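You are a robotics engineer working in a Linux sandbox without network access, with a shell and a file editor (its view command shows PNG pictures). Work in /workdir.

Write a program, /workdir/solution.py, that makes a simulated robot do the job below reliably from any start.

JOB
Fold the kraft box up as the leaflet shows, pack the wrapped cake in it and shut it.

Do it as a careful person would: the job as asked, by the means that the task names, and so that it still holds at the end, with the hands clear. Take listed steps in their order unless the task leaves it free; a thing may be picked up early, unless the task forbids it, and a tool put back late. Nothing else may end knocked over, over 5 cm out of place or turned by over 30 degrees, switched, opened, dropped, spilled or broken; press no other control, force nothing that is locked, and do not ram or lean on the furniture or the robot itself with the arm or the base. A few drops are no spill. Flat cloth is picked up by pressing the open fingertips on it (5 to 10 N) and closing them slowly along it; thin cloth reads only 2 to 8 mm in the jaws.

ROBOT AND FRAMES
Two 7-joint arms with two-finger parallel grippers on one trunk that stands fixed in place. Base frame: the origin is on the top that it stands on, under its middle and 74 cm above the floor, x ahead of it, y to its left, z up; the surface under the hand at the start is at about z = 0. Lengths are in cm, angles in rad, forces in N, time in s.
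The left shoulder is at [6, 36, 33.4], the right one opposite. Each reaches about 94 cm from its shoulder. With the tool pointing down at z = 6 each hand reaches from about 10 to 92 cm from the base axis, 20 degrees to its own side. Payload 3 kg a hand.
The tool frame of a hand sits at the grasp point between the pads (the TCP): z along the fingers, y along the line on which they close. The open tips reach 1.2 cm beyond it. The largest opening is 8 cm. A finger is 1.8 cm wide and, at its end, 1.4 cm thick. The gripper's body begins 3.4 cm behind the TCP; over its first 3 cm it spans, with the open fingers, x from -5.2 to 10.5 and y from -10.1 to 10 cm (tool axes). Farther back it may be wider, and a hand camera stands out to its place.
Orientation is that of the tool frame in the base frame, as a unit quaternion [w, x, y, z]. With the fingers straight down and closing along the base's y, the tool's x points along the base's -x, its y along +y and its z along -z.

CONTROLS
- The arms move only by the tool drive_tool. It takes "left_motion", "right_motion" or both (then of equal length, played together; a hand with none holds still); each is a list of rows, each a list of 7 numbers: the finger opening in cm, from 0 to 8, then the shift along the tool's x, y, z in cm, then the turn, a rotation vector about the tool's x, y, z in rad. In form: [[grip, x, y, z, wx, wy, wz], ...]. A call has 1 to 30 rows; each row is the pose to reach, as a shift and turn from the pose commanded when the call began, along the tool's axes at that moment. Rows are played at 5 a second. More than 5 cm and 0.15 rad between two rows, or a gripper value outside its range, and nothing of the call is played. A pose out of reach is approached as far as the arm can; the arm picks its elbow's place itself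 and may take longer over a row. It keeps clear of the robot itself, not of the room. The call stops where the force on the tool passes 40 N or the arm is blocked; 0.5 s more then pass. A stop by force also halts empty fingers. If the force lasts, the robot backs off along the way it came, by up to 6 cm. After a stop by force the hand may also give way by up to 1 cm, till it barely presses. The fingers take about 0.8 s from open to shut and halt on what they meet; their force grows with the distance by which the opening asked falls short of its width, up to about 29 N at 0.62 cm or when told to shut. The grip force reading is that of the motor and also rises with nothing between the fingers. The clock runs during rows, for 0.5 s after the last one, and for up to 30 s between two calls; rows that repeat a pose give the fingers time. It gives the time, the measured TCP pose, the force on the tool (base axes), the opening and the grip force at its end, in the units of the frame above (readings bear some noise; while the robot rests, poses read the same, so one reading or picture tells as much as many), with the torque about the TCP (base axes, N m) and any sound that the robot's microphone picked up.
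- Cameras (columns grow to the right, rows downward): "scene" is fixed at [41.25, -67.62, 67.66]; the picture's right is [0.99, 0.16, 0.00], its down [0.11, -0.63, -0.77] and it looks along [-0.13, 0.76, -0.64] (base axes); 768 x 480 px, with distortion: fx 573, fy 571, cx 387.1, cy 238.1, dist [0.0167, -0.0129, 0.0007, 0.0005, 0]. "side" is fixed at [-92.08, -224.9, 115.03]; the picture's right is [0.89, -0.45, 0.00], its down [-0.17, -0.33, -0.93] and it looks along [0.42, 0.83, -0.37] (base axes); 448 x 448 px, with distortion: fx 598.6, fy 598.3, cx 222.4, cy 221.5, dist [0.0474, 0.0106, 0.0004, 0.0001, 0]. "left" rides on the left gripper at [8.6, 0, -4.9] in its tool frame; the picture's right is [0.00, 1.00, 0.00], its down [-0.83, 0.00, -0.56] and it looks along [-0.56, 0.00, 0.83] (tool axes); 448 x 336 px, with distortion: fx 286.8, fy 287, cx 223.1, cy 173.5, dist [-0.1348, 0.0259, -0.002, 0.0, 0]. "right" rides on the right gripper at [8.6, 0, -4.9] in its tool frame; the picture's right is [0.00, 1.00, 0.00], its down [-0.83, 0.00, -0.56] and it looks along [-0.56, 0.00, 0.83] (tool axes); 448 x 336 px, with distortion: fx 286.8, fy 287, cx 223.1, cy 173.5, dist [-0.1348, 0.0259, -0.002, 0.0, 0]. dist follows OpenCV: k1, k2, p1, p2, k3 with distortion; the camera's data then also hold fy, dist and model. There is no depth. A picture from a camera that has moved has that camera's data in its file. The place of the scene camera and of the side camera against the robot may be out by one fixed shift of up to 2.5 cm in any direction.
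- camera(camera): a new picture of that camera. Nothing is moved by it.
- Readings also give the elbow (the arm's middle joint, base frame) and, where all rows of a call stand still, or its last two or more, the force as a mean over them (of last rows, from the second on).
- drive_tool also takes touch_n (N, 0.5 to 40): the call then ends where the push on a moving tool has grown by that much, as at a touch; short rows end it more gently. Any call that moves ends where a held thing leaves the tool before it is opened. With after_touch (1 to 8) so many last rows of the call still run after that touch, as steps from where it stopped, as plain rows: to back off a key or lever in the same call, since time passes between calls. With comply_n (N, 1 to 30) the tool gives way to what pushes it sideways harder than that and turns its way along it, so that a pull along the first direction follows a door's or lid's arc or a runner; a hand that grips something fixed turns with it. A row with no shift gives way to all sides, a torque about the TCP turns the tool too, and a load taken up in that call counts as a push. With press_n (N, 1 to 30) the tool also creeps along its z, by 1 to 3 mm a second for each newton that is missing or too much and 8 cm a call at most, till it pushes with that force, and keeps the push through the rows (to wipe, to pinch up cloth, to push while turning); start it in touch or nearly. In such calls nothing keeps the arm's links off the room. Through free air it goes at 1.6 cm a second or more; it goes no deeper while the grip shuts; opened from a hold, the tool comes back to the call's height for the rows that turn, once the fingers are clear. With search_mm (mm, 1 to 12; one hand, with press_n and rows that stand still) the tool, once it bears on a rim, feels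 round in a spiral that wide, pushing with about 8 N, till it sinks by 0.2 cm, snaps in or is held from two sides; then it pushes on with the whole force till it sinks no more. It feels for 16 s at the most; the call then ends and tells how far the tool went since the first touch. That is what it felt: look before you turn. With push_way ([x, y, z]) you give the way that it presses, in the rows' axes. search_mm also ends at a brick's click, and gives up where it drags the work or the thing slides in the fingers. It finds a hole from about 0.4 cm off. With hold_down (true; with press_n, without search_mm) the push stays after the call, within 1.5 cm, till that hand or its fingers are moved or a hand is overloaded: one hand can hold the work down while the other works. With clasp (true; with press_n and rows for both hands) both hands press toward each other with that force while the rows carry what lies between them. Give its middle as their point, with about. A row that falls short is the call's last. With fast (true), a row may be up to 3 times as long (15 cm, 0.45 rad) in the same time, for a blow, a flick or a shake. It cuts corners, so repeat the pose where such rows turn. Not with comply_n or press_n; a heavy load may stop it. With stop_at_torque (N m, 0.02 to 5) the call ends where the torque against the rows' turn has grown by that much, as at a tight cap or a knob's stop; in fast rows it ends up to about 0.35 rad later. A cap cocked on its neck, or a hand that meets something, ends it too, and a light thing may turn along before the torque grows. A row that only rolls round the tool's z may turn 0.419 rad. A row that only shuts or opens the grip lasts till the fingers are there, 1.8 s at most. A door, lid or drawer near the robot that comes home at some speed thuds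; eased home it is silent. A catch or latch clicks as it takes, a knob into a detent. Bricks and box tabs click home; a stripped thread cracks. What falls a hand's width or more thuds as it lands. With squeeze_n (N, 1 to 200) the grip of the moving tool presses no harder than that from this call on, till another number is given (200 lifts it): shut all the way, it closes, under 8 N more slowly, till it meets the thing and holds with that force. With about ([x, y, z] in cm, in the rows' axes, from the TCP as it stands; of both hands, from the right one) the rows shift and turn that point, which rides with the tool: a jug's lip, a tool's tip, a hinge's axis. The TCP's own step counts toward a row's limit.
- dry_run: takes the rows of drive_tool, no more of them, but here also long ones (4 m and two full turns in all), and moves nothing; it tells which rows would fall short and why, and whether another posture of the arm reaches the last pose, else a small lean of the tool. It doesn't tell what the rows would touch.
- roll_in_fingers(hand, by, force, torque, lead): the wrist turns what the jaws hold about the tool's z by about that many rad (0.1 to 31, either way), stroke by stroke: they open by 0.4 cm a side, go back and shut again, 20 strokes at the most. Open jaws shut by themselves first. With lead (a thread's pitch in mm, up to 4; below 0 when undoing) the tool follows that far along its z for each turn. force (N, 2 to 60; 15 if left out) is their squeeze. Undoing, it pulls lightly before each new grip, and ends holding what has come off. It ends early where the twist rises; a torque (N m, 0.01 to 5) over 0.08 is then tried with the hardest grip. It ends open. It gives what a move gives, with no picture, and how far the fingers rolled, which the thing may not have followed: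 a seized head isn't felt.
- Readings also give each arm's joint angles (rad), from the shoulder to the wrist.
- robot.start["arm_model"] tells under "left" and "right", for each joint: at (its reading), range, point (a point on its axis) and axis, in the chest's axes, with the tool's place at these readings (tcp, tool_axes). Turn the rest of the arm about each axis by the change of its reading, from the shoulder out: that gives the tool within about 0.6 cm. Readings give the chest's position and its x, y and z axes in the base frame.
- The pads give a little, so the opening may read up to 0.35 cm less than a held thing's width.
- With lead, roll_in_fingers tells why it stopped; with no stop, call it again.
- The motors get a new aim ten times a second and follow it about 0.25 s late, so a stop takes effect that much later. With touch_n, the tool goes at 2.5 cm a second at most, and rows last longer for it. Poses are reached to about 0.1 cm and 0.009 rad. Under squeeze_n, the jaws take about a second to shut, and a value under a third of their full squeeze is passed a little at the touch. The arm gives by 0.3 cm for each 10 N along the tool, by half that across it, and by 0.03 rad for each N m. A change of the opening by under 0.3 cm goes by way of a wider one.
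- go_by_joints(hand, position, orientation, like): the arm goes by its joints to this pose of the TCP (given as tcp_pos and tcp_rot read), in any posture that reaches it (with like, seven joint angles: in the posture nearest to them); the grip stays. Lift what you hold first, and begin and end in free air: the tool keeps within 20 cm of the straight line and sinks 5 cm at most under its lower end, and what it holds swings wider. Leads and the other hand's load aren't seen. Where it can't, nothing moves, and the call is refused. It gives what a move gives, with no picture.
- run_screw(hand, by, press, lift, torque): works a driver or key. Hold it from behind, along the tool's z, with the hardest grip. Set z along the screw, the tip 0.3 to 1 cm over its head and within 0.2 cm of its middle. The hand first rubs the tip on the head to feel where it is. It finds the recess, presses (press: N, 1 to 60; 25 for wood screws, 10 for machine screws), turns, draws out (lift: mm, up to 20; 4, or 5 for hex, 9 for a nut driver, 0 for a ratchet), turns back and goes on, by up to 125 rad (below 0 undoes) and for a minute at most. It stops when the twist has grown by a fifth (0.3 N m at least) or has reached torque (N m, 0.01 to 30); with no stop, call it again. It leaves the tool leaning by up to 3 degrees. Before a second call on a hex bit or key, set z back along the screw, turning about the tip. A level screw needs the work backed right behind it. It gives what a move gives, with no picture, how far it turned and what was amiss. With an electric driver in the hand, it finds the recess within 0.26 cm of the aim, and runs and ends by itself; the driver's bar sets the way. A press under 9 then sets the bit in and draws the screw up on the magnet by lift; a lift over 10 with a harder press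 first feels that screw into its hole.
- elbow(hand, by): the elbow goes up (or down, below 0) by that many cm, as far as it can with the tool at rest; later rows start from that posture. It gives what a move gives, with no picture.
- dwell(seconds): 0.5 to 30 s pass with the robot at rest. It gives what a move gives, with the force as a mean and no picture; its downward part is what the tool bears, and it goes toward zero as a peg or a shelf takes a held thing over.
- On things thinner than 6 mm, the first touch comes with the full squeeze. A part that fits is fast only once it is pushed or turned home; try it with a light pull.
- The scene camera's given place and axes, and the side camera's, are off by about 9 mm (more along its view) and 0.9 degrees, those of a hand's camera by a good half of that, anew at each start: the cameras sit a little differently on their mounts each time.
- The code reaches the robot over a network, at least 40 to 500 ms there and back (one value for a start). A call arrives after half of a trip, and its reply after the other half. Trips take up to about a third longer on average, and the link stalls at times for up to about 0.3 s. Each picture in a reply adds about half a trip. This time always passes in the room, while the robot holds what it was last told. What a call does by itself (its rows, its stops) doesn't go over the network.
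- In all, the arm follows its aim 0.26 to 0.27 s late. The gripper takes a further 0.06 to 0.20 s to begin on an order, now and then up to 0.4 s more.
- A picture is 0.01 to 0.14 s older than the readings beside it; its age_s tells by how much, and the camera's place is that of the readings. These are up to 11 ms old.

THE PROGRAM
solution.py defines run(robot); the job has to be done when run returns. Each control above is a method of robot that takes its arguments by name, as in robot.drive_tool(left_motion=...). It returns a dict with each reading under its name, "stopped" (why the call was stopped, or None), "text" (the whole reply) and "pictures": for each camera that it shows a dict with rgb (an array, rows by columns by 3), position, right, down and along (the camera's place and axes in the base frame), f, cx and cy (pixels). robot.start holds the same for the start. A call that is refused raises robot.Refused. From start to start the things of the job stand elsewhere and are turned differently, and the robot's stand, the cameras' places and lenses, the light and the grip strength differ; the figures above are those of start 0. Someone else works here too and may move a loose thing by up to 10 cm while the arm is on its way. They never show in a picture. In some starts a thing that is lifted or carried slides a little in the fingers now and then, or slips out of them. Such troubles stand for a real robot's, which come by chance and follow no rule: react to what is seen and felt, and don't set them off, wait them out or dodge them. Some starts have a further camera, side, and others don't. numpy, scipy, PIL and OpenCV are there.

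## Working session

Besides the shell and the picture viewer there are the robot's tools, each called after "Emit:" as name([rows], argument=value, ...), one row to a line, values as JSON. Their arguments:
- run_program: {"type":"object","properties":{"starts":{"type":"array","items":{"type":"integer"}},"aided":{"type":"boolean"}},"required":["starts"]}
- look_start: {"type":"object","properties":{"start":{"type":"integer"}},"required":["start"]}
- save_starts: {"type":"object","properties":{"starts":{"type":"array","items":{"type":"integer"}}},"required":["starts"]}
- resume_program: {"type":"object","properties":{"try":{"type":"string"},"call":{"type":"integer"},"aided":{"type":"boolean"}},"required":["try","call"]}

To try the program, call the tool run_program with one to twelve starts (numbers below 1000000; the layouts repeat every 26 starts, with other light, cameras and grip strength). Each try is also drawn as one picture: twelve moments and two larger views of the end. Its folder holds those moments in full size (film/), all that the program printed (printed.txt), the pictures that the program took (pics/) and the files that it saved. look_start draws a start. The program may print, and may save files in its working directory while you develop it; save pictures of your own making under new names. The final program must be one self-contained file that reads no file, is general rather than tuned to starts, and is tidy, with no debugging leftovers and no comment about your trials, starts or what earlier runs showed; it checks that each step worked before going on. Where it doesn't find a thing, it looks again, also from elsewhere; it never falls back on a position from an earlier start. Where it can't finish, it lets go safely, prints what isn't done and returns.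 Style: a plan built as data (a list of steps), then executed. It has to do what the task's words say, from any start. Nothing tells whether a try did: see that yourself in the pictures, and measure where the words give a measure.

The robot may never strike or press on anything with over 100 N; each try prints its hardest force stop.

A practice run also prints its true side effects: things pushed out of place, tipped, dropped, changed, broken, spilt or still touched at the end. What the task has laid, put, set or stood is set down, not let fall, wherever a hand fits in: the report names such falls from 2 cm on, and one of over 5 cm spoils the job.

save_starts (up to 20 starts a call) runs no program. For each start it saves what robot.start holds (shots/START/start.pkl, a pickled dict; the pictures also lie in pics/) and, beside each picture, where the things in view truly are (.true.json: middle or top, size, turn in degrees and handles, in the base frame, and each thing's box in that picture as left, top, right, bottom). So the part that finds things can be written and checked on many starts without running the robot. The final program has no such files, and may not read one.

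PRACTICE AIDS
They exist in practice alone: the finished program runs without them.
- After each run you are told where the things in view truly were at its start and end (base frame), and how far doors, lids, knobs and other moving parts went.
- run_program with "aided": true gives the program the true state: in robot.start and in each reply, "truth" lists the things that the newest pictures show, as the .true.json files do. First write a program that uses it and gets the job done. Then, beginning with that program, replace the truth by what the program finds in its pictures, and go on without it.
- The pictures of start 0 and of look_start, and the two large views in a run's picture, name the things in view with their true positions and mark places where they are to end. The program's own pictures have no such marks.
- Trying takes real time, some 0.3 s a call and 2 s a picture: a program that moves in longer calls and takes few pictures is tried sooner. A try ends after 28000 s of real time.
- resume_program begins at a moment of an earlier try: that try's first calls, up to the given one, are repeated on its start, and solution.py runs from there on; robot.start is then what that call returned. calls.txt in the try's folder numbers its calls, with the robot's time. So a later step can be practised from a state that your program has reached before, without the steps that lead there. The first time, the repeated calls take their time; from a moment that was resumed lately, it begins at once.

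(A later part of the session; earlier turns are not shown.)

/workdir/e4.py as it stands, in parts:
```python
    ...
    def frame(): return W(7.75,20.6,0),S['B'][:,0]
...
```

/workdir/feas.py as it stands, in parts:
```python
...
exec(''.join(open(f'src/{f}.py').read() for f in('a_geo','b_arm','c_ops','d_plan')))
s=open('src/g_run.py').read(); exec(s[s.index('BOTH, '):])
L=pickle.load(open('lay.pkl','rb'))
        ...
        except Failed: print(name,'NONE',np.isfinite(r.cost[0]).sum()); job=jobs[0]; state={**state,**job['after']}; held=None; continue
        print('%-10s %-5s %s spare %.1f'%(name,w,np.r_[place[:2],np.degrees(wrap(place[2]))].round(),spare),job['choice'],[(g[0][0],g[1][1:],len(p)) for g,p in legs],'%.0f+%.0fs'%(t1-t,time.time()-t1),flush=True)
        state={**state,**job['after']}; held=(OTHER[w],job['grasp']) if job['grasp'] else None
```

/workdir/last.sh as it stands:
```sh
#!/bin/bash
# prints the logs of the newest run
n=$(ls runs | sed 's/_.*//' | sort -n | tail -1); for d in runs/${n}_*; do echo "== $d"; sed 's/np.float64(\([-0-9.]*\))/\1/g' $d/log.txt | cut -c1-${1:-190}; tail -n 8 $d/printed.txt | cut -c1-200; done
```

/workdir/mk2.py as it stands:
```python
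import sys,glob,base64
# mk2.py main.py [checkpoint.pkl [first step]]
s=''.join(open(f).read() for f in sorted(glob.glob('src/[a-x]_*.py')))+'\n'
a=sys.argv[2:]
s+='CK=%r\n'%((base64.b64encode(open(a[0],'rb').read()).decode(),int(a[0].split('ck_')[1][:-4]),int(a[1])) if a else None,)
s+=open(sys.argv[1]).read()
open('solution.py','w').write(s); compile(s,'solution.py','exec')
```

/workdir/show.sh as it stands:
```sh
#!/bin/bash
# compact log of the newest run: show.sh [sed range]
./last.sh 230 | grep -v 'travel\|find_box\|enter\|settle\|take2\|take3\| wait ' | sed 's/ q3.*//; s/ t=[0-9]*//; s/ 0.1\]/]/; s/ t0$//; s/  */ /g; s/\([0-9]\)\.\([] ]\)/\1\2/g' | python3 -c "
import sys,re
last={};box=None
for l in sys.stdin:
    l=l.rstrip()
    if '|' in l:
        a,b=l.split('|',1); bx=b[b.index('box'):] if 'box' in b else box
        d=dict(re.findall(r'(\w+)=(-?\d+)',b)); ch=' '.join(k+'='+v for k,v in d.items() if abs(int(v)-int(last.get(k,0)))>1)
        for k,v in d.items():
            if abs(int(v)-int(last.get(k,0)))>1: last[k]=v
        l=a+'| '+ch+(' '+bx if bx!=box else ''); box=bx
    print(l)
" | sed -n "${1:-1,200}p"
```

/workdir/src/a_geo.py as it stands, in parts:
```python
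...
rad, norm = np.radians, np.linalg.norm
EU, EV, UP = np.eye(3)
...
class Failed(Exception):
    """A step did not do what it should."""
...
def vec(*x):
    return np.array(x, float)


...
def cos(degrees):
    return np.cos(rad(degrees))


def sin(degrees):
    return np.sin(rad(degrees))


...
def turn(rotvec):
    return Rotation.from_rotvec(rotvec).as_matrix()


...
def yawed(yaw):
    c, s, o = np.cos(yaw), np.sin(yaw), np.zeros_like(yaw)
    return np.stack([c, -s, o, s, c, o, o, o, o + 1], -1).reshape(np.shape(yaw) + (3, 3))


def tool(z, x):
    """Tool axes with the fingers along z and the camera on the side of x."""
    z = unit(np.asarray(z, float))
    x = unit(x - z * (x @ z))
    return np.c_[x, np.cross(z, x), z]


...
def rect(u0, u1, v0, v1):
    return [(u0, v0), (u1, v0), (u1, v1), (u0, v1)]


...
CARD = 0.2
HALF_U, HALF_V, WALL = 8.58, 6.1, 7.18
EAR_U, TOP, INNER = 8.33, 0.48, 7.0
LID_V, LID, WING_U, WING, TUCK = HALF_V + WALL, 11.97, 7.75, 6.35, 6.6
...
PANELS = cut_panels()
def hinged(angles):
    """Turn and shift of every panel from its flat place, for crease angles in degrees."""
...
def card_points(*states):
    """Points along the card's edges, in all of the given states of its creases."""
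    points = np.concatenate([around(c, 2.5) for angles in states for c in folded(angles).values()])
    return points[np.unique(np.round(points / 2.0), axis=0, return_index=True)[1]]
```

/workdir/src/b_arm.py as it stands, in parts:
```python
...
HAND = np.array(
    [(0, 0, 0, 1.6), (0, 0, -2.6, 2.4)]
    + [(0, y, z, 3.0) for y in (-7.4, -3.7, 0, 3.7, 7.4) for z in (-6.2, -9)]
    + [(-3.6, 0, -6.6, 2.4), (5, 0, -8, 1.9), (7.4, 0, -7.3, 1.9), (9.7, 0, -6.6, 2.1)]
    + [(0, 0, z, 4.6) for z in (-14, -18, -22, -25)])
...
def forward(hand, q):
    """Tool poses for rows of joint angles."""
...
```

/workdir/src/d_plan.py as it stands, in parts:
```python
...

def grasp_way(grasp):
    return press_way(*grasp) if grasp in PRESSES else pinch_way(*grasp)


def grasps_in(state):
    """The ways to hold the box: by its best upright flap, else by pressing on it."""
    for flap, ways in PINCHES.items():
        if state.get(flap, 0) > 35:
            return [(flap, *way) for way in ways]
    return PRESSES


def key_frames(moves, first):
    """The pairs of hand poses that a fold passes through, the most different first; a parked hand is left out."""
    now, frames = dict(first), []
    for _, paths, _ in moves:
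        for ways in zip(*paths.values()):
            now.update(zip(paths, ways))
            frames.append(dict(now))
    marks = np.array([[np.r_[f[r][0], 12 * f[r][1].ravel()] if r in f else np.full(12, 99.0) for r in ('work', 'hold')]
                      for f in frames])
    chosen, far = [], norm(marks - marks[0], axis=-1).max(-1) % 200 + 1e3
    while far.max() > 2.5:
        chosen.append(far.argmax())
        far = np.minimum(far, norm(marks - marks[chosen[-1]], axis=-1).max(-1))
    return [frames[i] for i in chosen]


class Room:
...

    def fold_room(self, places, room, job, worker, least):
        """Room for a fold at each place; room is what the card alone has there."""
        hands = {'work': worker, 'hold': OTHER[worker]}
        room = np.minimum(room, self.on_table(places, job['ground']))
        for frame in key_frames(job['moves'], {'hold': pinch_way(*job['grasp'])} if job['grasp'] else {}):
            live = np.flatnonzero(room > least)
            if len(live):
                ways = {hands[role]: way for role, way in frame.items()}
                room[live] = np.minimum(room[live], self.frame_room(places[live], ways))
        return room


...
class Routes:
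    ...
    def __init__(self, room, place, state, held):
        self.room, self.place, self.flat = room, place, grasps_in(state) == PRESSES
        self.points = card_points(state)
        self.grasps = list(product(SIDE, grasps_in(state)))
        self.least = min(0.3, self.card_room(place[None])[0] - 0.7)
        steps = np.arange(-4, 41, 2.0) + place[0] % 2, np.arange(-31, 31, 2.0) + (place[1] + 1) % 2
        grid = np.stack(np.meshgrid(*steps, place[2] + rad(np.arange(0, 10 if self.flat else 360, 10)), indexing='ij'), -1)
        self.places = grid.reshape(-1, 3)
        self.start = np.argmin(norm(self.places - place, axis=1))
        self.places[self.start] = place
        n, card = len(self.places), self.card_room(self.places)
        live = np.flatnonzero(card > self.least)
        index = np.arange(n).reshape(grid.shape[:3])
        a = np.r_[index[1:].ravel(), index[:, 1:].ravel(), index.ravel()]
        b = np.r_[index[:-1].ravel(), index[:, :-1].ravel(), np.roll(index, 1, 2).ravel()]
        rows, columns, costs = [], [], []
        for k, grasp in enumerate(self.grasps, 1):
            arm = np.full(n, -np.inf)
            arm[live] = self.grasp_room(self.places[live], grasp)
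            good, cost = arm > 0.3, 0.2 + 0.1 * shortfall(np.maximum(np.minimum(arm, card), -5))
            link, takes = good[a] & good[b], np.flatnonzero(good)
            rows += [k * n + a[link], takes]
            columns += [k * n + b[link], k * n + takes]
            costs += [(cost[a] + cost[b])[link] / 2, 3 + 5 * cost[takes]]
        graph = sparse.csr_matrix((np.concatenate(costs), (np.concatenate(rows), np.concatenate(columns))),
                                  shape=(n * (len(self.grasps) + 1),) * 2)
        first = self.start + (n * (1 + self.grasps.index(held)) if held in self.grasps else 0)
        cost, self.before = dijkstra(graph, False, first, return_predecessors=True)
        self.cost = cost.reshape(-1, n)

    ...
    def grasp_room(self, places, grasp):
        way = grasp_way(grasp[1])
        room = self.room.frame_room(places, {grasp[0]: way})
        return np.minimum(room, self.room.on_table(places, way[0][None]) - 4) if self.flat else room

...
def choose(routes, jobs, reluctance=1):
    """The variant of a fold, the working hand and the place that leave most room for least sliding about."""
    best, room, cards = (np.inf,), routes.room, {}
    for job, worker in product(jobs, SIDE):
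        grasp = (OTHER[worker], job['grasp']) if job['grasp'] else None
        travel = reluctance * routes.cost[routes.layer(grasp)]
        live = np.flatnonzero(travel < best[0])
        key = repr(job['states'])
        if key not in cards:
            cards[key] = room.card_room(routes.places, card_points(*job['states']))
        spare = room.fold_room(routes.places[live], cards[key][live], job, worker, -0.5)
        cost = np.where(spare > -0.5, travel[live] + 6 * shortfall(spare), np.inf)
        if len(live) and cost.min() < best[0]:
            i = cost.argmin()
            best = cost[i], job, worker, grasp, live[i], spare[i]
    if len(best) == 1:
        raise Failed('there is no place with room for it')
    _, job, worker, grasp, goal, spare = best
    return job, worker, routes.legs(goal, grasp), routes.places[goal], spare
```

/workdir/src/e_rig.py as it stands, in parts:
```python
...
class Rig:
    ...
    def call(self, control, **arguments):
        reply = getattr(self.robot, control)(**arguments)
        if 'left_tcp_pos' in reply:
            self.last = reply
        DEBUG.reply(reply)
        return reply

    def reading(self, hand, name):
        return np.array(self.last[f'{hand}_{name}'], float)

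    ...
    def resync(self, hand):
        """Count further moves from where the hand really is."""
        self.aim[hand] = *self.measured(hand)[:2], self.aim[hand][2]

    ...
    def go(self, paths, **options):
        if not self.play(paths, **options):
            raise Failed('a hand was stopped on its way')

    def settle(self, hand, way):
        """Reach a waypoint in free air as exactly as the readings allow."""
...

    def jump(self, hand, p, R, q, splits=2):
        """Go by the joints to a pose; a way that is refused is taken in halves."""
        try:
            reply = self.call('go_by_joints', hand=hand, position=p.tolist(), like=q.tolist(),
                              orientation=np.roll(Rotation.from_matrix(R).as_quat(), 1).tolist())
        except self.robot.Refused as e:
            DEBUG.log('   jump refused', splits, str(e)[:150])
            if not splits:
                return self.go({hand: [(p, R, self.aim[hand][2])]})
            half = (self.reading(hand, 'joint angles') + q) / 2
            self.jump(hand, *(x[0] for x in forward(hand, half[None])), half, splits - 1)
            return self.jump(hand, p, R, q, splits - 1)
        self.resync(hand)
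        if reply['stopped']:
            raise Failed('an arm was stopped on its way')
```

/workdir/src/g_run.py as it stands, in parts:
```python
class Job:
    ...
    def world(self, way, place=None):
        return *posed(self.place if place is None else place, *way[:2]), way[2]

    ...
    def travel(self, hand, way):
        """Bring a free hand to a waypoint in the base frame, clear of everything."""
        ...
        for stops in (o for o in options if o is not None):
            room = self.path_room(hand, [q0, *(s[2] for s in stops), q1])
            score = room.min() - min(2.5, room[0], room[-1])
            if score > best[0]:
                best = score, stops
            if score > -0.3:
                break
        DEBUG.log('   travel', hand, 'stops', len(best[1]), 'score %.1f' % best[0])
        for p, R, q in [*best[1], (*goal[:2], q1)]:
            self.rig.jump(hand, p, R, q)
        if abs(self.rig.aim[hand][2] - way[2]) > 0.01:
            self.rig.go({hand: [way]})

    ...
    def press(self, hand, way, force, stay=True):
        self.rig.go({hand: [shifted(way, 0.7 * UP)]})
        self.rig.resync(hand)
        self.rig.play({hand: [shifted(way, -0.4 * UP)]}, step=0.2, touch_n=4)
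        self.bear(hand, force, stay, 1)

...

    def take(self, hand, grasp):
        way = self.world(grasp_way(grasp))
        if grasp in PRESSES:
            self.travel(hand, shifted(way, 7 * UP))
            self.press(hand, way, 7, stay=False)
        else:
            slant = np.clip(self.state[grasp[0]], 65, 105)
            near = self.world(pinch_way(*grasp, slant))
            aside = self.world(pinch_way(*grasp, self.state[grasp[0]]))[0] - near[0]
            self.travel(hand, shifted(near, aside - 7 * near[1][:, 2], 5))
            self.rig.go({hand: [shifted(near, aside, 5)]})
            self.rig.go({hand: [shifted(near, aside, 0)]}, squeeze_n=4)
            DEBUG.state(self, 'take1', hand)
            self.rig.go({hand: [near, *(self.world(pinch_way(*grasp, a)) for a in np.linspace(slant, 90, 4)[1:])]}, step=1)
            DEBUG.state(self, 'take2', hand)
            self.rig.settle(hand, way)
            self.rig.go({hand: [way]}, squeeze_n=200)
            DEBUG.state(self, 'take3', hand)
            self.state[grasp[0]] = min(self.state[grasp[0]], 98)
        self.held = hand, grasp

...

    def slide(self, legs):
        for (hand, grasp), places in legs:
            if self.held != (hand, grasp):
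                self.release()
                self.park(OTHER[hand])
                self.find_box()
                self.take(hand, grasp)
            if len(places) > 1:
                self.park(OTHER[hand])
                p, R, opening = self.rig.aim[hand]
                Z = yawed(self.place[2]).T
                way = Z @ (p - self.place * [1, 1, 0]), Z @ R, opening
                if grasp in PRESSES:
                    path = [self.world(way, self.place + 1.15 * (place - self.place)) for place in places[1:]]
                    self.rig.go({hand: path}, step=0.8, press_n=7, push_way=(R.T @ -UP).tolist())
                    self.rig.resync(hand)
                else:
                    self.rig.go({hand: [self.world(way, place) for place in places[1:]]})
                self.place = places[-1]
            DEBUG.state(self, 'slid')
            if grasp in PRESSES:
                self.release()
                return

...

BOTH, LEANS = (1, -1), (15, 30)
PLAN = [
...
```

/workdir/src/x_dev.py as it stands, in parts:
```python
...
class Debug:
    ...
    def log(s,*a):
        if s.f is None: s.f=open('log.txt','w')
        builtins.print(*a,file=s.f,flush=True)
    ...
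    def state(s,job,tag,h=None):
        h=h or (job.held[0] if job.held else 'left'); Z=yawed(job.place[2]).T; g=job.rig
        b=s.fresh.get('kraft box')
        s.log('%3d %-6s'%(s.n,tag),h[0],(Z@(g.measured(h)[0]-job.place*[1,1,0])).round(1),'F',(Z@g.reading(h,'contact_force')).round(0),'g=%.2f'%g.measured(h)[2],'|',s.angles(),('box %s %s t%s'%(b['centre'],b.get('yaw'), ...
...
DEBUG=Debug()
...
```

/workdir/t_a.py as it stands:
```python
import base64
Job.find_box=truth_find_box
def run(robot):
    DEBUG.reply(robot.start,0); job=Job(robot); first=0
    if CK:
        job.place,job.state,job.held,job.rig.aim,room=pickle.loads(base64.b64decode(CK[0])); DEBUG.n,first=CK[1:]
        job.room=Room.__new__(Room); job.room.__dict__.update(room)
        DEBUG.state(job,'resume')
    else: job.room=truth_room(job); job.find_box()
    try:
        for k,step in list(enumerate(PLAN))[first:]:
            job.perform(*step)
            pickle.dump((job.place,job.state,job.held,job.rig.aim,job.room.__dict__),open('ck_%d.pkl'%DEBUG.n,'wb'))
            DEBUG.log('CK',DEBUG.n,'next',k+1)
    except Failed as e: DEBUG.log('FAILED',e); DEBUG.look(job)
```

```bash
cd /workdir
cat > src/c_ops.py <<'E'


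# ---------------------------------------------------------------- the folds, as data
# A fold is a list of moves in the box frame. A move is (kind, paths, options); paths gives each of the
# roles 'work' and 'hold' its waypoints (position, axes, opening).

TIP, FINGER_X, FINGER_Y = 1.23, 0.9, 1.45
BOTH = 1, -1
PINCHES = {'front': [(0, 0, 1), (0, 0, -1), (1, 30, 1), (-1, 30, 1)],
           'tuck': [(0, 0, 1), (0, 0, -1), (1, 25, 1), (-1, 25, 1), (1, 25, -1), (-1, 25, -1)]}
PRESSES = [(u, v, yaw) for u, v in ((0, 0), (0, 19), (0, -9.5)) for yaw in (0, 90, 180, 270)]


def move(kind, options=None, **paths):
    return kind, {role: p if isinstance(p, list) else [p] for role, p in paths.items()}, options or {}


def pause(seconds):
    return move('wait', dict(seconds=seconds))


def fold(moves, states, after, grasp=None, ground=()):
    """states: the crease angles that the card passes through; ground: points that need the table under them."""
    return dict(moves=moves, states=states, after=after, grasp=grasp,
                ground=np.array([(u, v, 0) for u, v in [*rect(-6, 6, -4, 4), *ground]], float))


def rest(angle):
    """The angle that a crease springs back to."""
    return round(0.62 * (angle - 10))


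def shifted(way, by, opening=None):
    return way[0] + by, way[1], way[2] if opening is None else opening


def backed(way, by, opening=None):
    return shifted(way, -by * way[1][:, 2], opening)


def on_panel(angles, name, point, z, x, opening=0):
    """A waypoint that is fixed to a panel; point, z and x are given as the blank lies flat."""
    R, t = hinged(angles)[name]
    return R @ point + t, R @ tool(z, x), opening


def chain(back, pitch, heading):
    """Crease angles from the slopes of the back wall, the lid and the tuck flap."""
    return {'back': back, 'lid': pitch - back, 'tuck': heading - pitch}


def while_held(state, flap):
    if flap == 'front':
        return {'front': 90}
    return chain(90, 3, 68) if state.get('back', 0) > 30 else chain(0, 0, 68)


def pinch_way(angles, flap, end, lean, flip):
    """The jaws on a raised flap: at its middle, or toward one end and leaning away over it."""
    _, crease, way, _ = PANELS[flap]
    depth, off = (5.8 if end else 5.1, 5.5) if flap == 'front' else (5.1 if end else 4.7, 4.3)
    along = (end or 1) * EU
    return on_panel(angles, flap, crease + depth * way + end * off * EU, -sin(lean) * along - cos(lean) * way, flip * along)


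def press_way(u, v, yaw):
    """An edge of the shut fingers on the flat card."""
    R = tool(-UP, vec(cos(yaw), sin(yaw), 0)) @ turn(rad(15) * EU)
    return vec(u, v, CARD) - R @ vec(0, FINGER_Y, TIP), R, 0


def grasp_way(state, grasp):
    return press_way(*grasp) if grasp in PRESSES else pinch_way(while_held(state, grasp[0]), *grasp)


def hand_gap(way, points):
    """Gap between the body of a hand and raised points of the card."""
    centres, points = way[0] + HAND[2:, :3] @ way[1].T, points[points[:, 2] > 1]
    return (cKDTree(points).query(centres)[0] - HAND[2:, 3]).min()


def rolled(way, side, angle, pivot):
    """A waypoint that rides on the box as its one side is lifted about a line pivot cm toward the other."""
    R, at = turn(-side * rad(angle) * EV), -side * pivot * EU
    return at + R @ (way[0] - at), R @ way[1], way[2]


def nose_on(angles, name, along, flip):
    """Gives the waypoints that put the side of the shut fingers behind a flap, r cm from its crease."""
    parent, crease, way, _ = PANELS[name]
    Rp, tp = hinged(angles)[parent]

    def nose(angle, r, lean=22, lift=0.0):
        R = tool(-sin(lean) * way - cos(lean) * UP, flip * way)
        corner = (r * cos(angle) + 0.1 * sin(angle)) * way + (r * sin(angle) - 0.1 * cos(angle) + lift) * UP
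        return Rp @ (crease + along + corner - R @ vec(-flip * FINGER_X, 0, TIP)) + tp, Rp @ R, 0

    return nose


def leave(nose, angle):
    return move('go', work=[nose(a, 4.5) for a in np.linspace(angle - 20, angle / 2 - 15, 4)] + [nose(angle / 2 - 5, 11, 10)])


def lift_flap(state, name, along, flip, hold_turn, hold_flip, hold_lean):
    """Hold the blank down; catch the edge of a flap with the side of the fingers and push the flap upright."""
    _, crease, way, _ = PANELS[name]
    edge, goal = (WALL, 105) if name == 'front' else (TUCK, 112)
    if state.get(name, 0) > 35:
        return None
    nose, away = nose_on({}, name, along * EU, flip), yawed(rad(hold_turn)) @ -way
    R = tool(-sin(hold_lean) * away - cos(hold_lean) * UP, hold_flip * away)
    stay = crease + along * EU - 11.2 * way + CARD * UP - R @ vec(hold_flip * FINGER_X, 0, TIP), R, 3
    catch = [move('enter', work=nose(0, edge + 1.5, lift=10))] if state.get(name, 0) > 10 else [
        move('enter', work=nose(0, edge + 0.6, 0, 7)),
        move('settle', work=[nose(0, edge + 0.5, 0, 0.6), nose(0, edge + 0.4, 0, 0.06)]),
        move('go', dict(step=0.3), work=nose(0, edge - 0.5, 0, 0.06)),
        move('go', work=[nose(a, edge - 0.5, 0, 0.06) for a in np.linspace(7, 42, 6)]),
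        move('go', work=nose(0, edge + 1.5, 10, 5))]
    over = [nose(a, np.interp(a, [9, 50, 100], [edge - 0.6, edge - 2, 3.8])) for a in np.linspace(9, goal, 14)]
    moves = [move('enter', hold=shifted(stay, 7 * UP)), move('press', hold=stay), *catch,
             move('go', work=[nose(9, edge + 1.2), *over]), pause(4), leave(nose, goal), move('go', hold=shifted(stay, 8 * UP))]
    states = [{**state, name: a} for a in (0, 45, 90, goal)]
    if hand_gap(stay, card_points(*states[1:])) > 0.8:
        return fold(moves, states[:3], {name: rest(goal)}, ground=[(crease + k * way)[:2] for k in (3, -12)])


def raise_walls(state, pinch, along, flip):
    """Fold the front wall flat and hold the base by it; push the lid up to it by the tuck flap, so the back wall folds."""
    grasp, nose = ('tuck', *pinch), nose_on({}, 'front', along * EU, flip)

    def tuck(back, pitch, heading, stretch=0.0):
        return shifted(pinch_way(chain(back, pitch, heading), *grasp), stretch * vec(0, cos(pitch), sin(pitch)))

    first = state['front'] - 25
    lift = [(a, a, 65 + a / 2, 0.25) for a in (8, 16, 27, 38, 49, 60)]
    lower = [(a, a, 55 + a / 2, 0.2) for a in (45, 30, 15, 8)] + [(16, 0, 58), (28, -8, 58), (45, -14, 60)]
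    over = [(b, max(b - 136, -12), 62) for b in (60, 75, 90, 105, 120, 130, 138)]
    moves = [
        move('enter', work=nose(first, WALL + 1.2, lift=7)),
        move('go', work=[nose(first, WALL + 1.2), *(nose(a, 5) for a in np.linspace(first, 150, 12))]),
        move('bear', dict(force=22), work=[]),
        move('go', dict(step=2), hold=[tuck(*k) for k in lift]),
        pause(4),
        move('go', hold=[tuck(*k) for k in lower]),
        move('go', dict(step=1.5), hold=[tuck(*k) for k in over]),
        pause(5),
        move('go', hold=[tuck(b, 3, 68) for b in (120, 105, 90)]),
        move('lift', work=[]),
        leave(nose, 165)]
    after = {'front': 95, **chain(66, -11, 49), **{('front ear', s): -35 for s in BOTH}}
    states = [state, {**state, 'front': 90, **chain(60, 60, 95)}, {**state, **after}]
    return fold(moves, states, after, grasp, ground=[(0, 12)])


def turn_ear(state, pinch, wall, s, flip):
    """Take an ear between the fingers from above and turn it well past square."""
    name, w = (wall + ' ear', s), 1 if wall == 'back' else -1
    now = state.get(name, 0)

    def fork(angle, opening=0, lift=0):
        point = vec(s * (EAR_U + 4.2), w * (HALF_V + 5.4 + lift), 0)
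        return on_panel({wall: 89, name: angle}, name, point, -w * EV, flip * s * EU, opening)

    moves = [
        move('enter', work=fork(now, 5, 8)),
        move('go', work=fork(now, 5)),
        move('pinch', dict(force=10), work=fork(now)),
        move('go', work=[fork(a) for a in np.linspace(now, 140, 10)[1:]]),
        pause(5),
        move('go', work=[fork(a) for a in (125, 110, 95, 82)] + [fork(82, 2.5)] * 3 + [fork(82, 2.5, 6)])]
    if now < 65:
        return fold(moves, [{**state, **while_held(state, 'tuck')}], {name: 81}, ('tuck', *pinch))


def roll_side(state, pinch, s, flip):
    """Tip the box to get under a side's three panels, curl them over the ears and squeeze the inner wall home."""
    def at(u, z):
        return vec(s * u, 0, z)

    def inner(outer, heading, r):
        mid = (outer + heading) / 2
        return at(HALF_U + WALL * cos(outer) + TOP * cos(mid) + r * cos(heading) + 0.1 * sin(heading),
                  0.1 + WALL * sin(outer) + TOP * sin(mid) + r * sin(heading) - 0.1 * cos(heading))

    def jaws(point, across, lean, opening):
        """The waypoint that has the point of the fingertips' line that is across cm outward of their middle here."""
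        z, y = at(-sin(lean), -cos(lean)), at(cos(lean), -sin(lean))
        return point - TIP * z - across * y, tool(z, -flip * EV), opening

    def vee(outer, heading, r, height):
        a, b = inner(outer, heading, r), at(HALF_U + height * cos(outer) + 0.1, 0.1 + height * sin(outer))
        return jaws((a + b) / 2, 0, np.degrees(np.arctan2(a[2] - b[2], s * (b[0] - a[0]))), norm(b - a))

    grasp = ('tuck', *pinch)
    stay = pinch_way(chain(90, 22, 75), *grasp)
    lifts = [(8, jaws(at(21, 3.5), 4, 30, 8)), (4, jaws(at(20.6, 5), 4, 30, 8)), (0, jaws(inner(24, 42, 5.2), 4, 28, 8))]
    curl = [jaws(inner(o, h, 5), g / 2, 25, g) for o, h, g in ((36, 62, 8), (48, 84, 7), (60, 108, 6), (72, 132, 5), (82, 155, 4))]
    again = [jaws(inner(o, h, 5), -3.5 - FINGER_Y, 40, 7) for o, h in ((45, 85), (58, 110), (68, 132))]
    squeeze = [vee(*k) for k in ((76, 152, 4.5, 5.7), (85, 180, 4.3, 5), (89, 210, 4.3, 4), (90, 240, 4.3, 3.3), (90, 258, 4.3, 3.1))]
    home = jaws(at(HALF_U - TOP / 2, 3.1), 0, 0, 0)
    moves = [
        move('go', hold=[stay, rolled(stay, s, 10, 11)]),
        move('enter', work=jaws(at(26.5, 9), 4, 30, 8)),
        move('settle', work=jaws(at(24.5, 4.5), 4, 30, 8)),
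        move('go', dict(step=1.5), work=[jaws(at(23, 1.6), 4, 30, 8), jaws(at(21.1, 1.6), 4, 30, 8)]),
        move('go', dict(step=1.5), work=[w for _, w in lifts], hold=[rolled(stay, s, a, 11) for a, _ in lifts]),
        *[move('go', dict(step=1.5), work=w) for w in curl],
        pause(2),
        move('go', work=[curl[-2], curl[-3], jaws(at(17, 11), 3.5, 25, 7), jaws(at(19, 16), 3.5, 30, 7),
                         jaws(at(20, 15), -5, 35, 7), jaws(at(19, 10), -5, 40, 7)]),
        *[move('go', dict(step=1.5), work=w) for w in again],
        *[move('go', dict(step=1), work=w) for w in squeeze],
        move('pinch', dict(force=200), work=home),
        move('go', work=[shifted(home, 0, 3), shifted(home, 0, 3), shifted(home, 9 * UP, 3)]),
        move('go', hold=grasp_way(state, grasp))]
    held = {**state, **while_held(state, 'tuck')}
    shut = {'back': 88, **{(name, s): 90 for name in ('outer', 'top', 'inner', 'front ear', 'back ear')}}
    if state.get(('outer', s), 0) < 80:
        return fold(moves, [held, {**held, ('outer', s): 10}, {**held, ('outer', s): 40, ('top', s): 15}], shut, grasp)


def fold_wing(state, pinch, s, flip):
    """Hold the lid out level by the tuck flap, and push a wing up and well over."""
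    held, name = {**state, **while_held(state, 'tuck')}, ('wing', s)
    nose = nose_on(held, name, 19.5 * EV, flip)
    over = [nose(a, np.interp(a, [0, 90], [5, 3.8]), np.interp(a, [30, 90], [45, 25])) for a in np.linspace(-22, 157, 16)]
    moves = [move('enter', work=nose(0, WING + 2.5, 45, 5)), move('go', work=[nose(-15, WING + 1.5, 45), *over]),
             pause(5), leave(nose, 157)]
    if state.get(name, 0) < 85:
        return fold(moves, [held, {**held, name: 90}], {name: 92}, ('tuck', *pinch))


def variants(build, state, *choices):
    return [dict(job, choice=c) for c in product(*choices) if (job := build(state, *c))]
E
python3 - <<'E'
s=open('src/d_plan.py').read()
a=s.index('def grasp_way'); b=s.index('def key_frames')
s=s[:a]+'''def grasps_in(state):
    """The ways to hold the box: by an upright flap, else by pressing on it."""
    return [(flap, *way) for flap, ways in PINCHES.items() if state.get(flap, 0) > 35 for way in ways] or PRESSES


'''+s[b:]
s=s.replace("def fold_room(self, places, room, job, worker, least):","def fold_room(self, places, room, job, worker, least, state):")
s=s.replace("{'hold': pinch_way(*job['grasp'])}","{'hold': grasp_way(state, job['grasp'])}")
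s=s.replace("self.room, self.place, self.flat = room, place, grasps_in(state) == PRESSES","self.room, self.place, self.state, self.flat = room, place, state, grasps_in(state) == PRESSES")
s=s.replace("way = grasp_way(grasp[1])","way = grasp_way(self.state, grasp[1])").replace("job, worker, -0.5)","job, worker, -0.5, routes.state)")
open('src/d_plan.py','w').write(s)
s=open('src/g_run.py').read()
a=s.index('    def take('); b=s.index('    def slide(')
s=s[:a]+'''    def pinch_path(self, grasp):
        """The waypoints from a free flap to the flap as it is held; the first has the jaws at a slant that they can take."""
        flap, held = grasp[0], while_held(self.state, grasp[0])
        free = {name: self.state.get(name, 0) for name in held}
        slope = sum(free.values())
        near = {**free, flap: free[flap] + np.clip(slope, 62, 105) - slope}
        path = [pinch_way({n: near[n] + k * (held[n] - near[n]) for n in held}, *grasp) for k in np.linspace(0, 1, 5)]
        return [self.world(way) for way in [(pinch_way(free, *grasp)[0], *path[0][1:]), *path]]

    def take(self, hand, grasp):
        if grasp in PRESSES:
            way = self.world(press_way(*grasp))
            self.travel(hand, shifted(way, 7 * UP))
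            self.press(hand, way, 7, stay=False)
        else:
            first, *path = self.pinch_path(grasp)
            self.travel(hand, backed(first, 7, 5))
            self.rig.go({hand: [shifted(first, 0, 5)]})
            self.rig.go({hand: [first]}, squeeze_n=4)
            DEBUG.state(self, 'take1', hand)
            self.rig.go({hand: path}, step=1)
            self.rig.settle(hand, path[-1])
            self.rig.go({hand: path[-1:]}, squeeze_n=200)
            DEBUG.state(self, 'take3', hand)
        self.held = hand, grasp

    def release(self):
        if self.held:
            (hand, grasp), self.held = self.held, None
            if grasp not in PRESSES:
                path = self.pinch_path(grasp)[:0:-1]
                self.rig.go({hand: path + [shifted(path[-1], 0, 4)] * 3})
            self.rig.go({hand: [backed(self.rig.aim[hand], 8)]})

'''+s[b:]
s=s[:s.index('BOTH, LEANS')]+'''TUCK_HOLDS = PINCHES['tuck']
PLAN = [
    *[(lift_flap, ('tuck', 'front'), (-4, 0, 4), BOTH, (0, 50, -50), BOTH, (10, 25))] * 2,
    (raise_walls, TUCK_HOLDS, (-3.5, 3.5), BOTH),
    *[(turn_ear, TUCK_HOLDS, ('front', 'back'), BOTH, BOTH)] * 4,
    *[(roll_side, TUCK_HOLDS, BOTH, BOTH)] * 2,
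    *[(fold_wing, TUCK_HOLDS, BOTH, BOTH)] * 2]
'''
open('src/g_run.py','w').write(s)
s=open('src/e_rig.py').read()
a=s.index('    def jump(')
s=s[:a]+'''    def jump(self, hand, q):
        """Go to a posture by the joints; if that is refused, lead the tool along the same way."""
        now = self.reading(hand, 'joint angles')
        p, R = forward(hand, np.linspace(now, q, 3 + int(norm(q - now) / 0.2))[1:])
        try:
            reply = self.call('go_by_joints', hand=hand, position=p[-1].tolist(), like=q.tolist(),
                              orientation=np.roll(Rotation.from_matrix(R[-1]).as_quat(), 1).tolist())
        except self.robot.Refused as e:
            DEBUG.log('   jump refused', str(e)[:150])
            return self.go({hand: [(*pose, self.aim[hand][2]) for pose in zip(p, R)]})
        self.resync(hand)
        if reply['stopped']:
            raise Failed('an arm was stopped on its way')
'''
open('src/e_rig.py','w').write(s)
s=open('src/g_run.py').read()
s=s.replace("""        for p, R, q in [*best[1], (*goal[:2], q1)]:
            self.rig.jump(hand, p, R, q)
""","""        for q in [*(s[2] for s in best[1]), q1]:
            self.rig.jump(hand, q)
""")
open('src/g_run.py','w').write(s)
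s=open('feas.py').read().replace("s.index('BOTH, ')","s.index('TUCK_HOLDS =')").replace("(g[0][0],g[1][1:],len(p))","(g[0][0]+str(g[1][0])[0],*g[1][1:],len(p))")
open('feas.py','w').write(s)
E
python3 feas.py 11 13 & python3 feas.py 11 8 > /tmp/f8; wait; cat /tmp/f8
```

```text
== 13 [ 13.1 -14.9] -96.0
lift_flap  right [  3.   1. -96.] spare 2.0 ('tuck', -4, 1, 50, -1, 25) [('r0', 19, 270, 14)] 0+3s
lift_flap  right [33. 11. 14.] spare 2.2 ('front', 4, 1, -50, 1, 25) [('lt', 1, 25, -1, 32)] 3+11s
raise_walls right [33. 11. 14.] spare 2.9 ((1, 25, -1), 3.5, 1) [('lt', 1, 25, -1, 1)] 2+3s
turn_ear   right [33. 11. 14.] spare 4.6 ((1, 25, -1), 'front', 1, -1) [('lt', 1, 25, -1, 1)] 2+3s
turn_ear   right [33. 11. 14.] spare 4.2 ((1, 25, -1), 'back', -1, 1) [('lt', 1, 25, -1, 1)] 2+3s
turn_ear   right [35. 15. 14.] spare 2.3 ((1, 25, -1), 'front', -1, -1) [('lt', 1, 25, -1, 4)] 2+3s
turn_ear   right [ 37.  19. -16.] spare 2.8 ((-1, 25, 1), 'back', 1, 1) [('lt', 1, 25, -1, 8), ('lt', -1, 25, 1, 1)] 2+3s
roll_side  right [ 33.  23. -66.] spare 3.5 ((-1, 25, 1), 1, 1) [('lt', -1, 25, 1, 14)] 3+4s
roll_side  right [ 41.   7. -16.] spare 1.2 ((-1, 25, 1), -1, 1) [('lt', -1, 25, 1, 17)] 4+2s
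fold_wing  right [ 27.   7. -86.] spare 2.2 ((-1, 25, 1), 1, 1) [('lt', -1, 25, 1, 18)] 4+5s
fold_wing  left  [ 25.   7. -96.] spare 2.4 ((1, 25, 1), -1, 1) [('lt', -1, 25, 1, 3), ('rt', 1, 25, 1, 3)] 4+3s
== 8 [18.6 23.5] 94.0
lift_flap  right [21. 16. 94.] spare 2.5 ('front', -4, 1, 50, -1, 25) [('l0', -9.5, 0, 7)] 0+3s
lift_flap  right [  23.   20. -156.] spare 0.8 ('tuck', -4, 1, -50, 1, 25) [('rf', -1, 30, 1, 26)] 2+11s
raise_walls right [27. -0.  4.] spare 1.9 ((1, 25, -1), 3.5, 1) [('lt', 1, 25, -1, 37)] 2+4s
turn_ear   right [27.  4.  4.] spare 2.1 ((1, 25, -1), 'front', 1, -1) [('lt', 1, 25, -1, 4)] 2+4s
turn_ear   right [ 25.   4. -26.] spare 2.2 ((1, 25, -1), 'back', -1, 1) [('lt', 1, 25, -1, 7)] 2+4s
turn_ear   right [ 27.   4. -66.] spare 2.3 ((1, 25, -1), 'front', -1, -1) [('lt', 1, 25, -1, 9)] 2+3s
turn_ear   right [ 27.   4. -66.] spare 2.2 ((-1, 25, 1), 'back', 1, 1) [('lt', 1, 25, -1, 1), ('lt', -1, 25, 1, 1)] 2+3s
roll_side  right [ 27.  14. -66.] spare 2.2 ((-1, 25, 1), 1, 1) [('lt', -1, 25, 1, 8)] 2+4s
roll_side  left  [  25.   -6. -136.] spare 2.3 ((0, 0, 1), -1, 1) [('lt', -1, 25, 1, 3), ('rt', 0, 0, 1, 19)] 2+3s
fold_wing  left  [  25.   -6. -136.] spare 2.5 ((1, 25, 1), -1, 1) [('rt', 0, 0, 1, 1), ('rt', 1, 25, 1, 1)] 2+4s
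fold_wing  right [ 25.  -6. -86.] spare 3.2 ((-1, 25, 1), 1, 1) [('rt', 1, 25, 1, 3), ('lt', -1, 25, 1, 9)] 3+2s
```

```bash
cd /workdir; python3 mk2.py t_a.py
```

```text
(no output)
```

Emit:
run_program(starts=[13,8], aided=true)

```text
start 13: the program ran to its end; ended at 188 s after 89 calls; force stops 1, the hardest at 40 N; side effects: kraft front is still touched; kraft flap is still touched; picture: runs/041_start13/film.png
truly, at the start (base frame, cm): kraft box middle [13.1, -14.9, 0.1], turned -96.0 degrees; wrapped cake middle [20.2, -59.1, 2.7], turned -130.0 degrees; kraft box inside top [13.5, -14.9, 0.2], turned -96.0 degrees; box leaflet middle [57.1, -17.8, 13.3], turned -106.0 degrees; kraft box tuck flap middle [41.5, -17.7, 0.1], turned to -0.0 degrees (shut 90.0, open 0.0); kraft box left lid wing middle [33.4, -6.4, 0.1], turned to 0.0 degrees (shut 90.0, open 0.0); kraft box lid middle [32.3, -16.8, 0.1], turned to -0.0 degrees (shut 90.0, open 0.0); red t-shirt middle [9.0, -89.3, 1.1]; kraft box right lid wing middle [31.3, -27.2, 0.1], turned to 0.0 degrees (shut 90.0, open 0.0); kraft box left back ear middle [23.7, -4.8, 0.1], turned to 0.0 degrees (shut 90.0, open 0.0); kraft box back wall middle [22.7, -15.8, 0.1], turned to -0.0 degrees (shut 90.0, open 0.0); cake tray middle [20.2, -59.1, 0.6], turned -130.0 degrees; yellow t-shirt middle [30.0, -89.3, 1.1]; kraft box right back ear middle [21.4, -26.8, 0.1], turned to 0.0 degrees (shut 90.0, open 0.0)
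truly, at the end (base frame, cm): kraft box middle [34.1, 15.2, 0.1], turned 7.0 degrees; wrapped cake middle [20.2, -59.1, 2.7], turned -130.0 degrees; kraft box inside top [34.0, 15.6, 0.2], turned 7.0 degrees; kraft box front wall middle [34.4, 12.4, 1.4], turned to 157.9 degrees (shut 90.0, open 0.0); kraft box tuck flap middle [32.0, 33.2, 18.1], turned to 37.7 degrees (shut 90.0, open 0.0); kraft box right front ear middle [44.5, 12.6, 3.4], turned to -52.3 degrees (shut 90.0, open 0.0); kraft box right outer wall middle [46.2, 16.6, 0.1], turned to 0.0 degrees (shut 90.0, open 0.0); kraft box lid middle [32.4, 29.8, 10.0], turned to 9.1 degrees (shut 90.0, open 0.0); kraft box right lid wing middle [42.8, 31.1, 10.1], turned to 0.5 degrees (shut 90.0, open 0.0); kraft box back wall middle [33.1, 23.8, 2.6], turned to 44.8 degrees (shut 90.0, open 0.0); kraft box right wall top middle [50.0, 17.0, 0.1], turned to 0.0 degrees (shut 90.0, open 0.0); kraft box left front ear middle [24.6, 10.3, 3.4], turned to -52.3 degrees (shut 90.0, open 0.0); kraft box right back ear middle [44.1, 24.9, 2.5], turned to 0.2 degrees (shut 90.0, open 0.0); kraft box left outer wall middle [22.0, 13.8, 0.1], turned to 0.0 degrees (shut 90.0, open 0.0); kraft box right inner wall middle [53.8, 17.5, 0.1], turned to -0.0 degrees (shut 90.0, open 0.0); kraft box left lid wing middle [22.0, 28.7, 10.1], turned to 0.2 degrees (shut 90.0, open 0.0)
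truly, parts that move: kraft box tuck flap turns from 90 (shut) to 0 (open) degrees: -0 at the start, -0 to 109.2 on the way, 37.7 at the end; kraft box left lid wing turns from 90 (shut) to 0 (open) degrees: 0 at the start, 0 to 0.2 on the way, 0.2 at the end; kraft box lid turns from 90 (shut) to 0 (open) degrees: -0 at the start, -0 to 9.1 on the way, 9.1 at the end; kraft box right lid wing turns from 90 (shut) to 0 (open) degrees: 0 at the start, 0 to 0.6 on the way, 0.5 at the end; kraft box left back ear turns from 90 (shut) to 0 (open) degrees: 0 at the start, 0 to 0.1 on the way, 0.1 at the end; kraft box back wall turns from 90 (shut) to 0 (open) degrees: -0 at the start, -0.1 to 44.8 on the way, 44.8 at the end; kraft box right back ear turns from 90 (shut) to 0 (open) degrees: 0 at the start, 0 to 0.2 on the way, 0.2 at the end; kraft box left outer wall turns from 90 (shut) to 0 (open) degrees: -0 at the start, -0 to 0.1 on the way, 0 at the end

start 8: the program ran to its end; ended at 115 s after 49 calls; force stops 0; side effects: kraft front is still touched; picture: runs/041_start8/film.png
truly, at the start (base frame, cm): kraft box middle [18.6, 23.5, 0.1], turned 94.0 degrees; wrapped cake middle [8.6, 69.0, 2.7], turned -117.0 degrees; kraft box inside top [18.2, 23.5, 0.2], turned 94.0 degrees; cake tray middle [8.6, 69.0, 0.6], turned -117.0 degrees; kraft box left front ear middle [29.0, 13.2, 0.1], turned to -0.0 degrees (shut 90.0, open 0.0); kraft box front wall middle [28.3, 24.3, 0.1], turned to 0.0 degrees (shut 90.0, open 0.0); yellow t-shirt middle [0.0, 99.3, 1.1]; kraft box left wall top middle [19.9, 7.6, 0.1], turned to 0.0 degrees (shut 90.0, open 0.0); kraft box left inner wall middle [20.1, 3.8, 0.1], turned to 0.0 degrees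 (shut 90.0, open 0.0); kraft box left outer wall middle [19.6, 11.4, 0.1], turned to -0.0 degrees (shut 90.0, open 0.0); red t-shirt middle [21.0, 99.3, 1.1]; kraft box right front ear middle [27.3, 35.3, 0.1], turned to -0.0 degrees (shut 90.0, open 0.0)
truly, at the end (base frame, cm): kraft box middle [20.6, 19.3, 0.1], turned -151.0 degrees; wrapped cake middle [8.6, 69.0, 2.7], turned -117.0 degrees; kraft box inside top [20.8, 19.0, 0.2], turned -151.0 degrees; kraft box left front ear middle [26.9, 31.1, 3.3], turned to 0.0 degrees (shut 90.0, open 0.0); kraft box front wall middle [17.1, 25.8, 3.4], turned to 68.6 degrees (shut 90.0, open 0.0); kraft box left outer wall middle [31.4, 25.2, 0.1], turned to 0.4 degrees (shut 90.0, open 0.0); kraft box left wall top middle [34.7, 27.0, 0.1], turned to -0.0 degrees (shut 90.0, open 0.0); kraft box right front ear middle [7.4, 20.5, 3.3], turned to 0.0 degrees (shut 90.0, open 0.0); kraft box left inner wall middle [38.0, 28.8, 0.2], turned to -0.0 degrees (shut 90.0, open 0.0); kraft box left back ear middle [34.9, 16.2, 0.1], turned to 0.5 degrees (shut 90.0, open 0.0); kraft box back wall middle [25.3, 10.8, 0.1], turned to -0.0 degrees (shut 90.0, open 0.0); kraft box right outer wall middle [9.9, 13.5, 0.1], turned to -0.0 degrees (shut 90.0, open 0.0); kraft box right wall top middle [6.6, 11.6, 0.2], turned to 0.0 degrees (shut 90.0, open 0.0); kraft box right back ear middle [15.5, 5.6, 0.1], turned to 0.0 degrees (shut 90.0, open 0.0); kraft box right inner wall middle [3.2, 9.8, 0.2], turned to -0.0 degrees (shut 90.0, open 0.0); kraft box left lid wing middle [39.1, 7.3, 0.1], turned to 0.2 degrees (shut 90.0, open 0.0)
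truly, parts that move: kraft box left front ear turns from 90 (shut) to 0 (open) degrees: -0 at the start, -0 to -0 on the way, 0 at the end; kraft box front wall turns from 90 (shut) to 0 (open) degrees: 0 at the start, 0 to 100.1 on the way, 68.6 at the end; kraft box left wall top turns from 90 (shut) to 0 (open) degrees: 0 at the start, 0 to 0 on the way, -0 at the end; kraft box left inner wall turns from 90 (shut) to 0 (open) degrees: 0 at the start, 0 to 0 on the way, -0 at the end; kraft box left outer wall turns from 90 (shut) to 0 (open) degrees: -0 at the start, -0 to 0.4 on the way, 0.4 at the end; kraft box right front ear turns from 90 (shut) to 0 (open) degrees: -0 at the start, -0 to -0 on the way, 0 at the end; kraft box right outer wall turns from 90 (shut) to 0 (open) degrees: 0 at the start, 0 to 0 on the way, -0 at the end; kraft box back wall turns from 90 (shut) to 0 (open) degrees: -0 at the start, -0 to -0 on the way, -0 at the end
```

```bash
cd /workdir; ./show.sh 1,400 | grep -v 'take1\|ALL' | awk '/^== runs/{n++} n==1' | cut -c1-150
```

```text
== runs/041_start13
== lift_flap right ('tuck', -4, 1, 50, -1, 25) spare 2.1 [(('right', (0, 19, 270)), array([ 3., 1., -96]))]
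 9 slid r [-1.2 17.2 1.6] F [2 1 7] g=0.00 |  box [2.3, -1.3,] -84.0
== lift_flap right ('tuck', 4, 1, 50, -1, 10) spare 1.2 []
 17 press l [ 3.5 14.5 1.5] F [-7 -0 17] g=3.03 | 
 !! the right forearm leant on something, up to 5 N
 26 go r [ 4 32.7 1.4] F [ 0 11 0] g=0.00 |  box [2.2, -1.4,] -84.0
 27 go r [ 3.9 31.1 5.7] F [2 9 5] g=0.00 | T=40
 28 go r [ 3.8 34.4 6.1] F [ 0 -0 -0] g=0.00 | T=15
 29 go r [ 3.9 25.3 4.5] F [-0 1 -0] g=0.00 | T=109 box [2.2, -1.5,] -84.0
 31 go r [ 3.9 33.4 9.8] F [0 0 0] g=0.00 | T=62
 32 go l [ 3.4 14.4 8.5] F [-0 0 -0] g=3.03 |  box [2.2, -1.4,] -83.0
CK 33 next 1
== lift_flap right ('front', 4, 1, 0, 1, 25) spare 2.2 [(('left', ('tuck', 1, 25, -1)), array([34., 15., 7]))]
 47 slid l [ 4.1 27.4 4.8] F [-1 0 5] g=0.16 | T=68 box [34.1, 14.8,] 7.0
== lift_flap right ('front', 4, 1, 0, 1, 25) spare 2.2 []
 56 press l [4.1 4.8 1.7] F [-4 -1 19] g=2.98 |  box [34.2, 14.7,] 7.0
 65 go r [ 4 -14.1 1.2] F [ -1 -10 2] g=0.00 | 
 66 go r [ 4 -12.4 5.9] F [ -1 -10 6] g=0.00 | F=40 box [34.2, 14.8,] 7.0
 67 go r [ 3.9 -16 6 ] F [ 0 -0 0] g=0.00 | F=14
 68 go r [ 3.9 -6.5 4.6] F [ 2 -2 1] g=0.00 | F=104
 70 go r [ 3.8 -14.8 9.1] F [-0 0 1] g=0.00 | F=58
 71 go l [3.9 4.8 8.8] F [ 1 1 -1] g=2.98 | 
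CK 72 next 2
== raise_walls right ((1, 25, -1), 3.5, 1) spare 2.3 [(('left', ('tuck', 1, 25, -1)), array([34., 15., 7]))]
 83 slid l [ 4.3 27.2 4.8] F [1 1 6] g=0.17 | T=67 box [34.4, 14.7,] 7.0
 86 go r [ 3.5 -3.4 3.6] F [ -1 -12 4] g=0.00 | F=145 lfe=-5 rfe=-5 T=69 box [34.4, 15.2,] 7.0
 87 bear r [ 3.5 -2.9 3 ] F [-4 -3 19] g=0.00 | F=154 lfe=-26 rfe=-26
 !! stopped in row 15 (right hand): the force on the tool passed its limit at 40 N (the readings are from after the stop); the commanded pose is now t
FAILED a hand was stopped on its way
```

```bash
cd /workdir; tail -n 7 runs/041_start13/log.txt | cut -c1-330; echo; tail -n 22 runs/041_start8/log.txt | cut -c1-260
```

```text
   travel right stops 0 score 1.7
 85 enter  r [  3.5 -14.5  12.4] F [-0. -0. -0.] g=0.00 | F=58 T=67 box [34.4, 14.7, 0.1] 7.0 t0 t=178 q3 0.02 0.08 gap 31.5
 86 go     r [ 3.5 -3.4  3.6] F [ -1. -12.   4.] g=0.00 | F=145 lfe=-5 rfe=-5 T=69 box [34.4, 15.2, 0.1] 7.0 t0 t=182 q3 0.02 0.12 gap 20.0
 87 bear   r [ 3.5 -2.9  3. ] F [-4. -3. 19.] g=0.00 | F=154 lfe=-26 rfe=-26 T=70 box [34.4, 15.2, 0.1] 7.0 t0 t=184 q3 0.02 0.16 gap 19.7
   !! stopped in row 15 (right hand): the force on the tool passed its limit at 40 N (the readings are from after the stop); the commanded pose is now the measured one
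FAILED a hand was stopped on its way
  ALL B=45 F=158 lfe=-53 L=9 rfe=-53 T=38

 18 enter  r [ -4.1 -14.8   8.3] F [-0. -0.  0.] g=0.00 |  box [20.7, 15.6, 0.1] 89.0 t0 t=41 q3 0.02 0.01 gap 8.3
 24 settle r [ -4.  -14.5   1.2] F [-0. -1. -0.] g=0.00 |  box [20.7, 15.5, 0.1] 89.0 t0 t=49 q3 0.02 0.14 gap 7.3
 25 go     r [ -4.2 -14.1   1.4] F [  0. -10.  -0.] g=0.00 | F=1 box [20.7, 15.5, 0.1] 89.0 t0 t=50 q3 0.02 0.20 gap 7.2
 26 go     r [ -4.  -12.3   6. ] F [-3. -7.  4.] g=0.00 | F=40 box [20.7, 15.5, 0.1] 89.0 t0 t=53 q3 0.02 0.43 gap 6.1
 27 go     r [ -4.  -16.2   6.2] F [-0.  0.  0.] g=0.00 | F=14 box [20.7, 15.5, 0.1] 89.0 t0 t=54 q3 0.02 0.56 gap 8.8
 28 go     r [-3.9 -6.7  4.7] F [-0. -2.  0.] g=0.00 | F=100 box [20.7, 15.5, 0.1] 89.0 t0 t=58 q3 0.02 0.70 gap 3.9
 29 wait   r [-3.9 -6.7  4.7] F [-0. -2.  1.] g=0.00 | F=100 box [20.7, 15.5, 0.1] 89.0 t0 t=63 q3 0.02 0.70 gap 3.9
 30 go     r [ -3.9 -14.7   9.2] F [-0.  0. -0.] g=0.00 | F=56 box [20.7, 15.5, 0.1] 89.0 t0 t=65 q3 0.02 0.63 gap 8.8
 31 go     l [-3.6  5.   9. ] F [ 1. -1.  0.] g=2.98 | F=56 box [20.6, 15.5, 0.1] 89.0 t0 t=66 q3 0.12 0.63 gap 9.5
  ALL F=56
CK 32 next 1
   find_box [20.6 15.5 88.7] [20.8 15.6 88.7]
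== lift_flap right ('tuck', -4, 1, -50, 1, 25) spare 0.8 [(('right', ('front', -1, 30, 1)), array([ 21.,  20., 209.]))]
   travel left stops 3 score 2.2
   find_box [20.6 15.5 88.7] [20.6 15.5 88.7]
   travel right stops 1 score 0.1
 41 take1  r [-5.5 -9.4  5.2] F [ 0. -0.  4.] g=0.24 | F=60 box [20.9, 15.6, 0.1] 89.0 t0 t=98 q3 -0.00 0.12 gap 31.8
 46 take3  r [-5.5 -6.1  5.8] F [-1.  0.  3.] g=0.19 | F=90 box [20.6, 15.6, 0.1] 89.0 t0 t=106 q3 -0.00 0.11 gap 26.3
 47 slid   r [-5.8 -5.9  5.8] F [-0.  1.  6.] g=0.19 | F=90 box [20.8, 19.4, 0.1] -151.0 t0 t=112 q3 -0.00 0.07 gap 8.8
   !! right hand out of reach, approached as far as the arm can: row 5 (row 5: the arm is stretched; short by 0.7 cm and 0.122 rad)
FAILED a hand was stopped on its way
  ALL F=69
```

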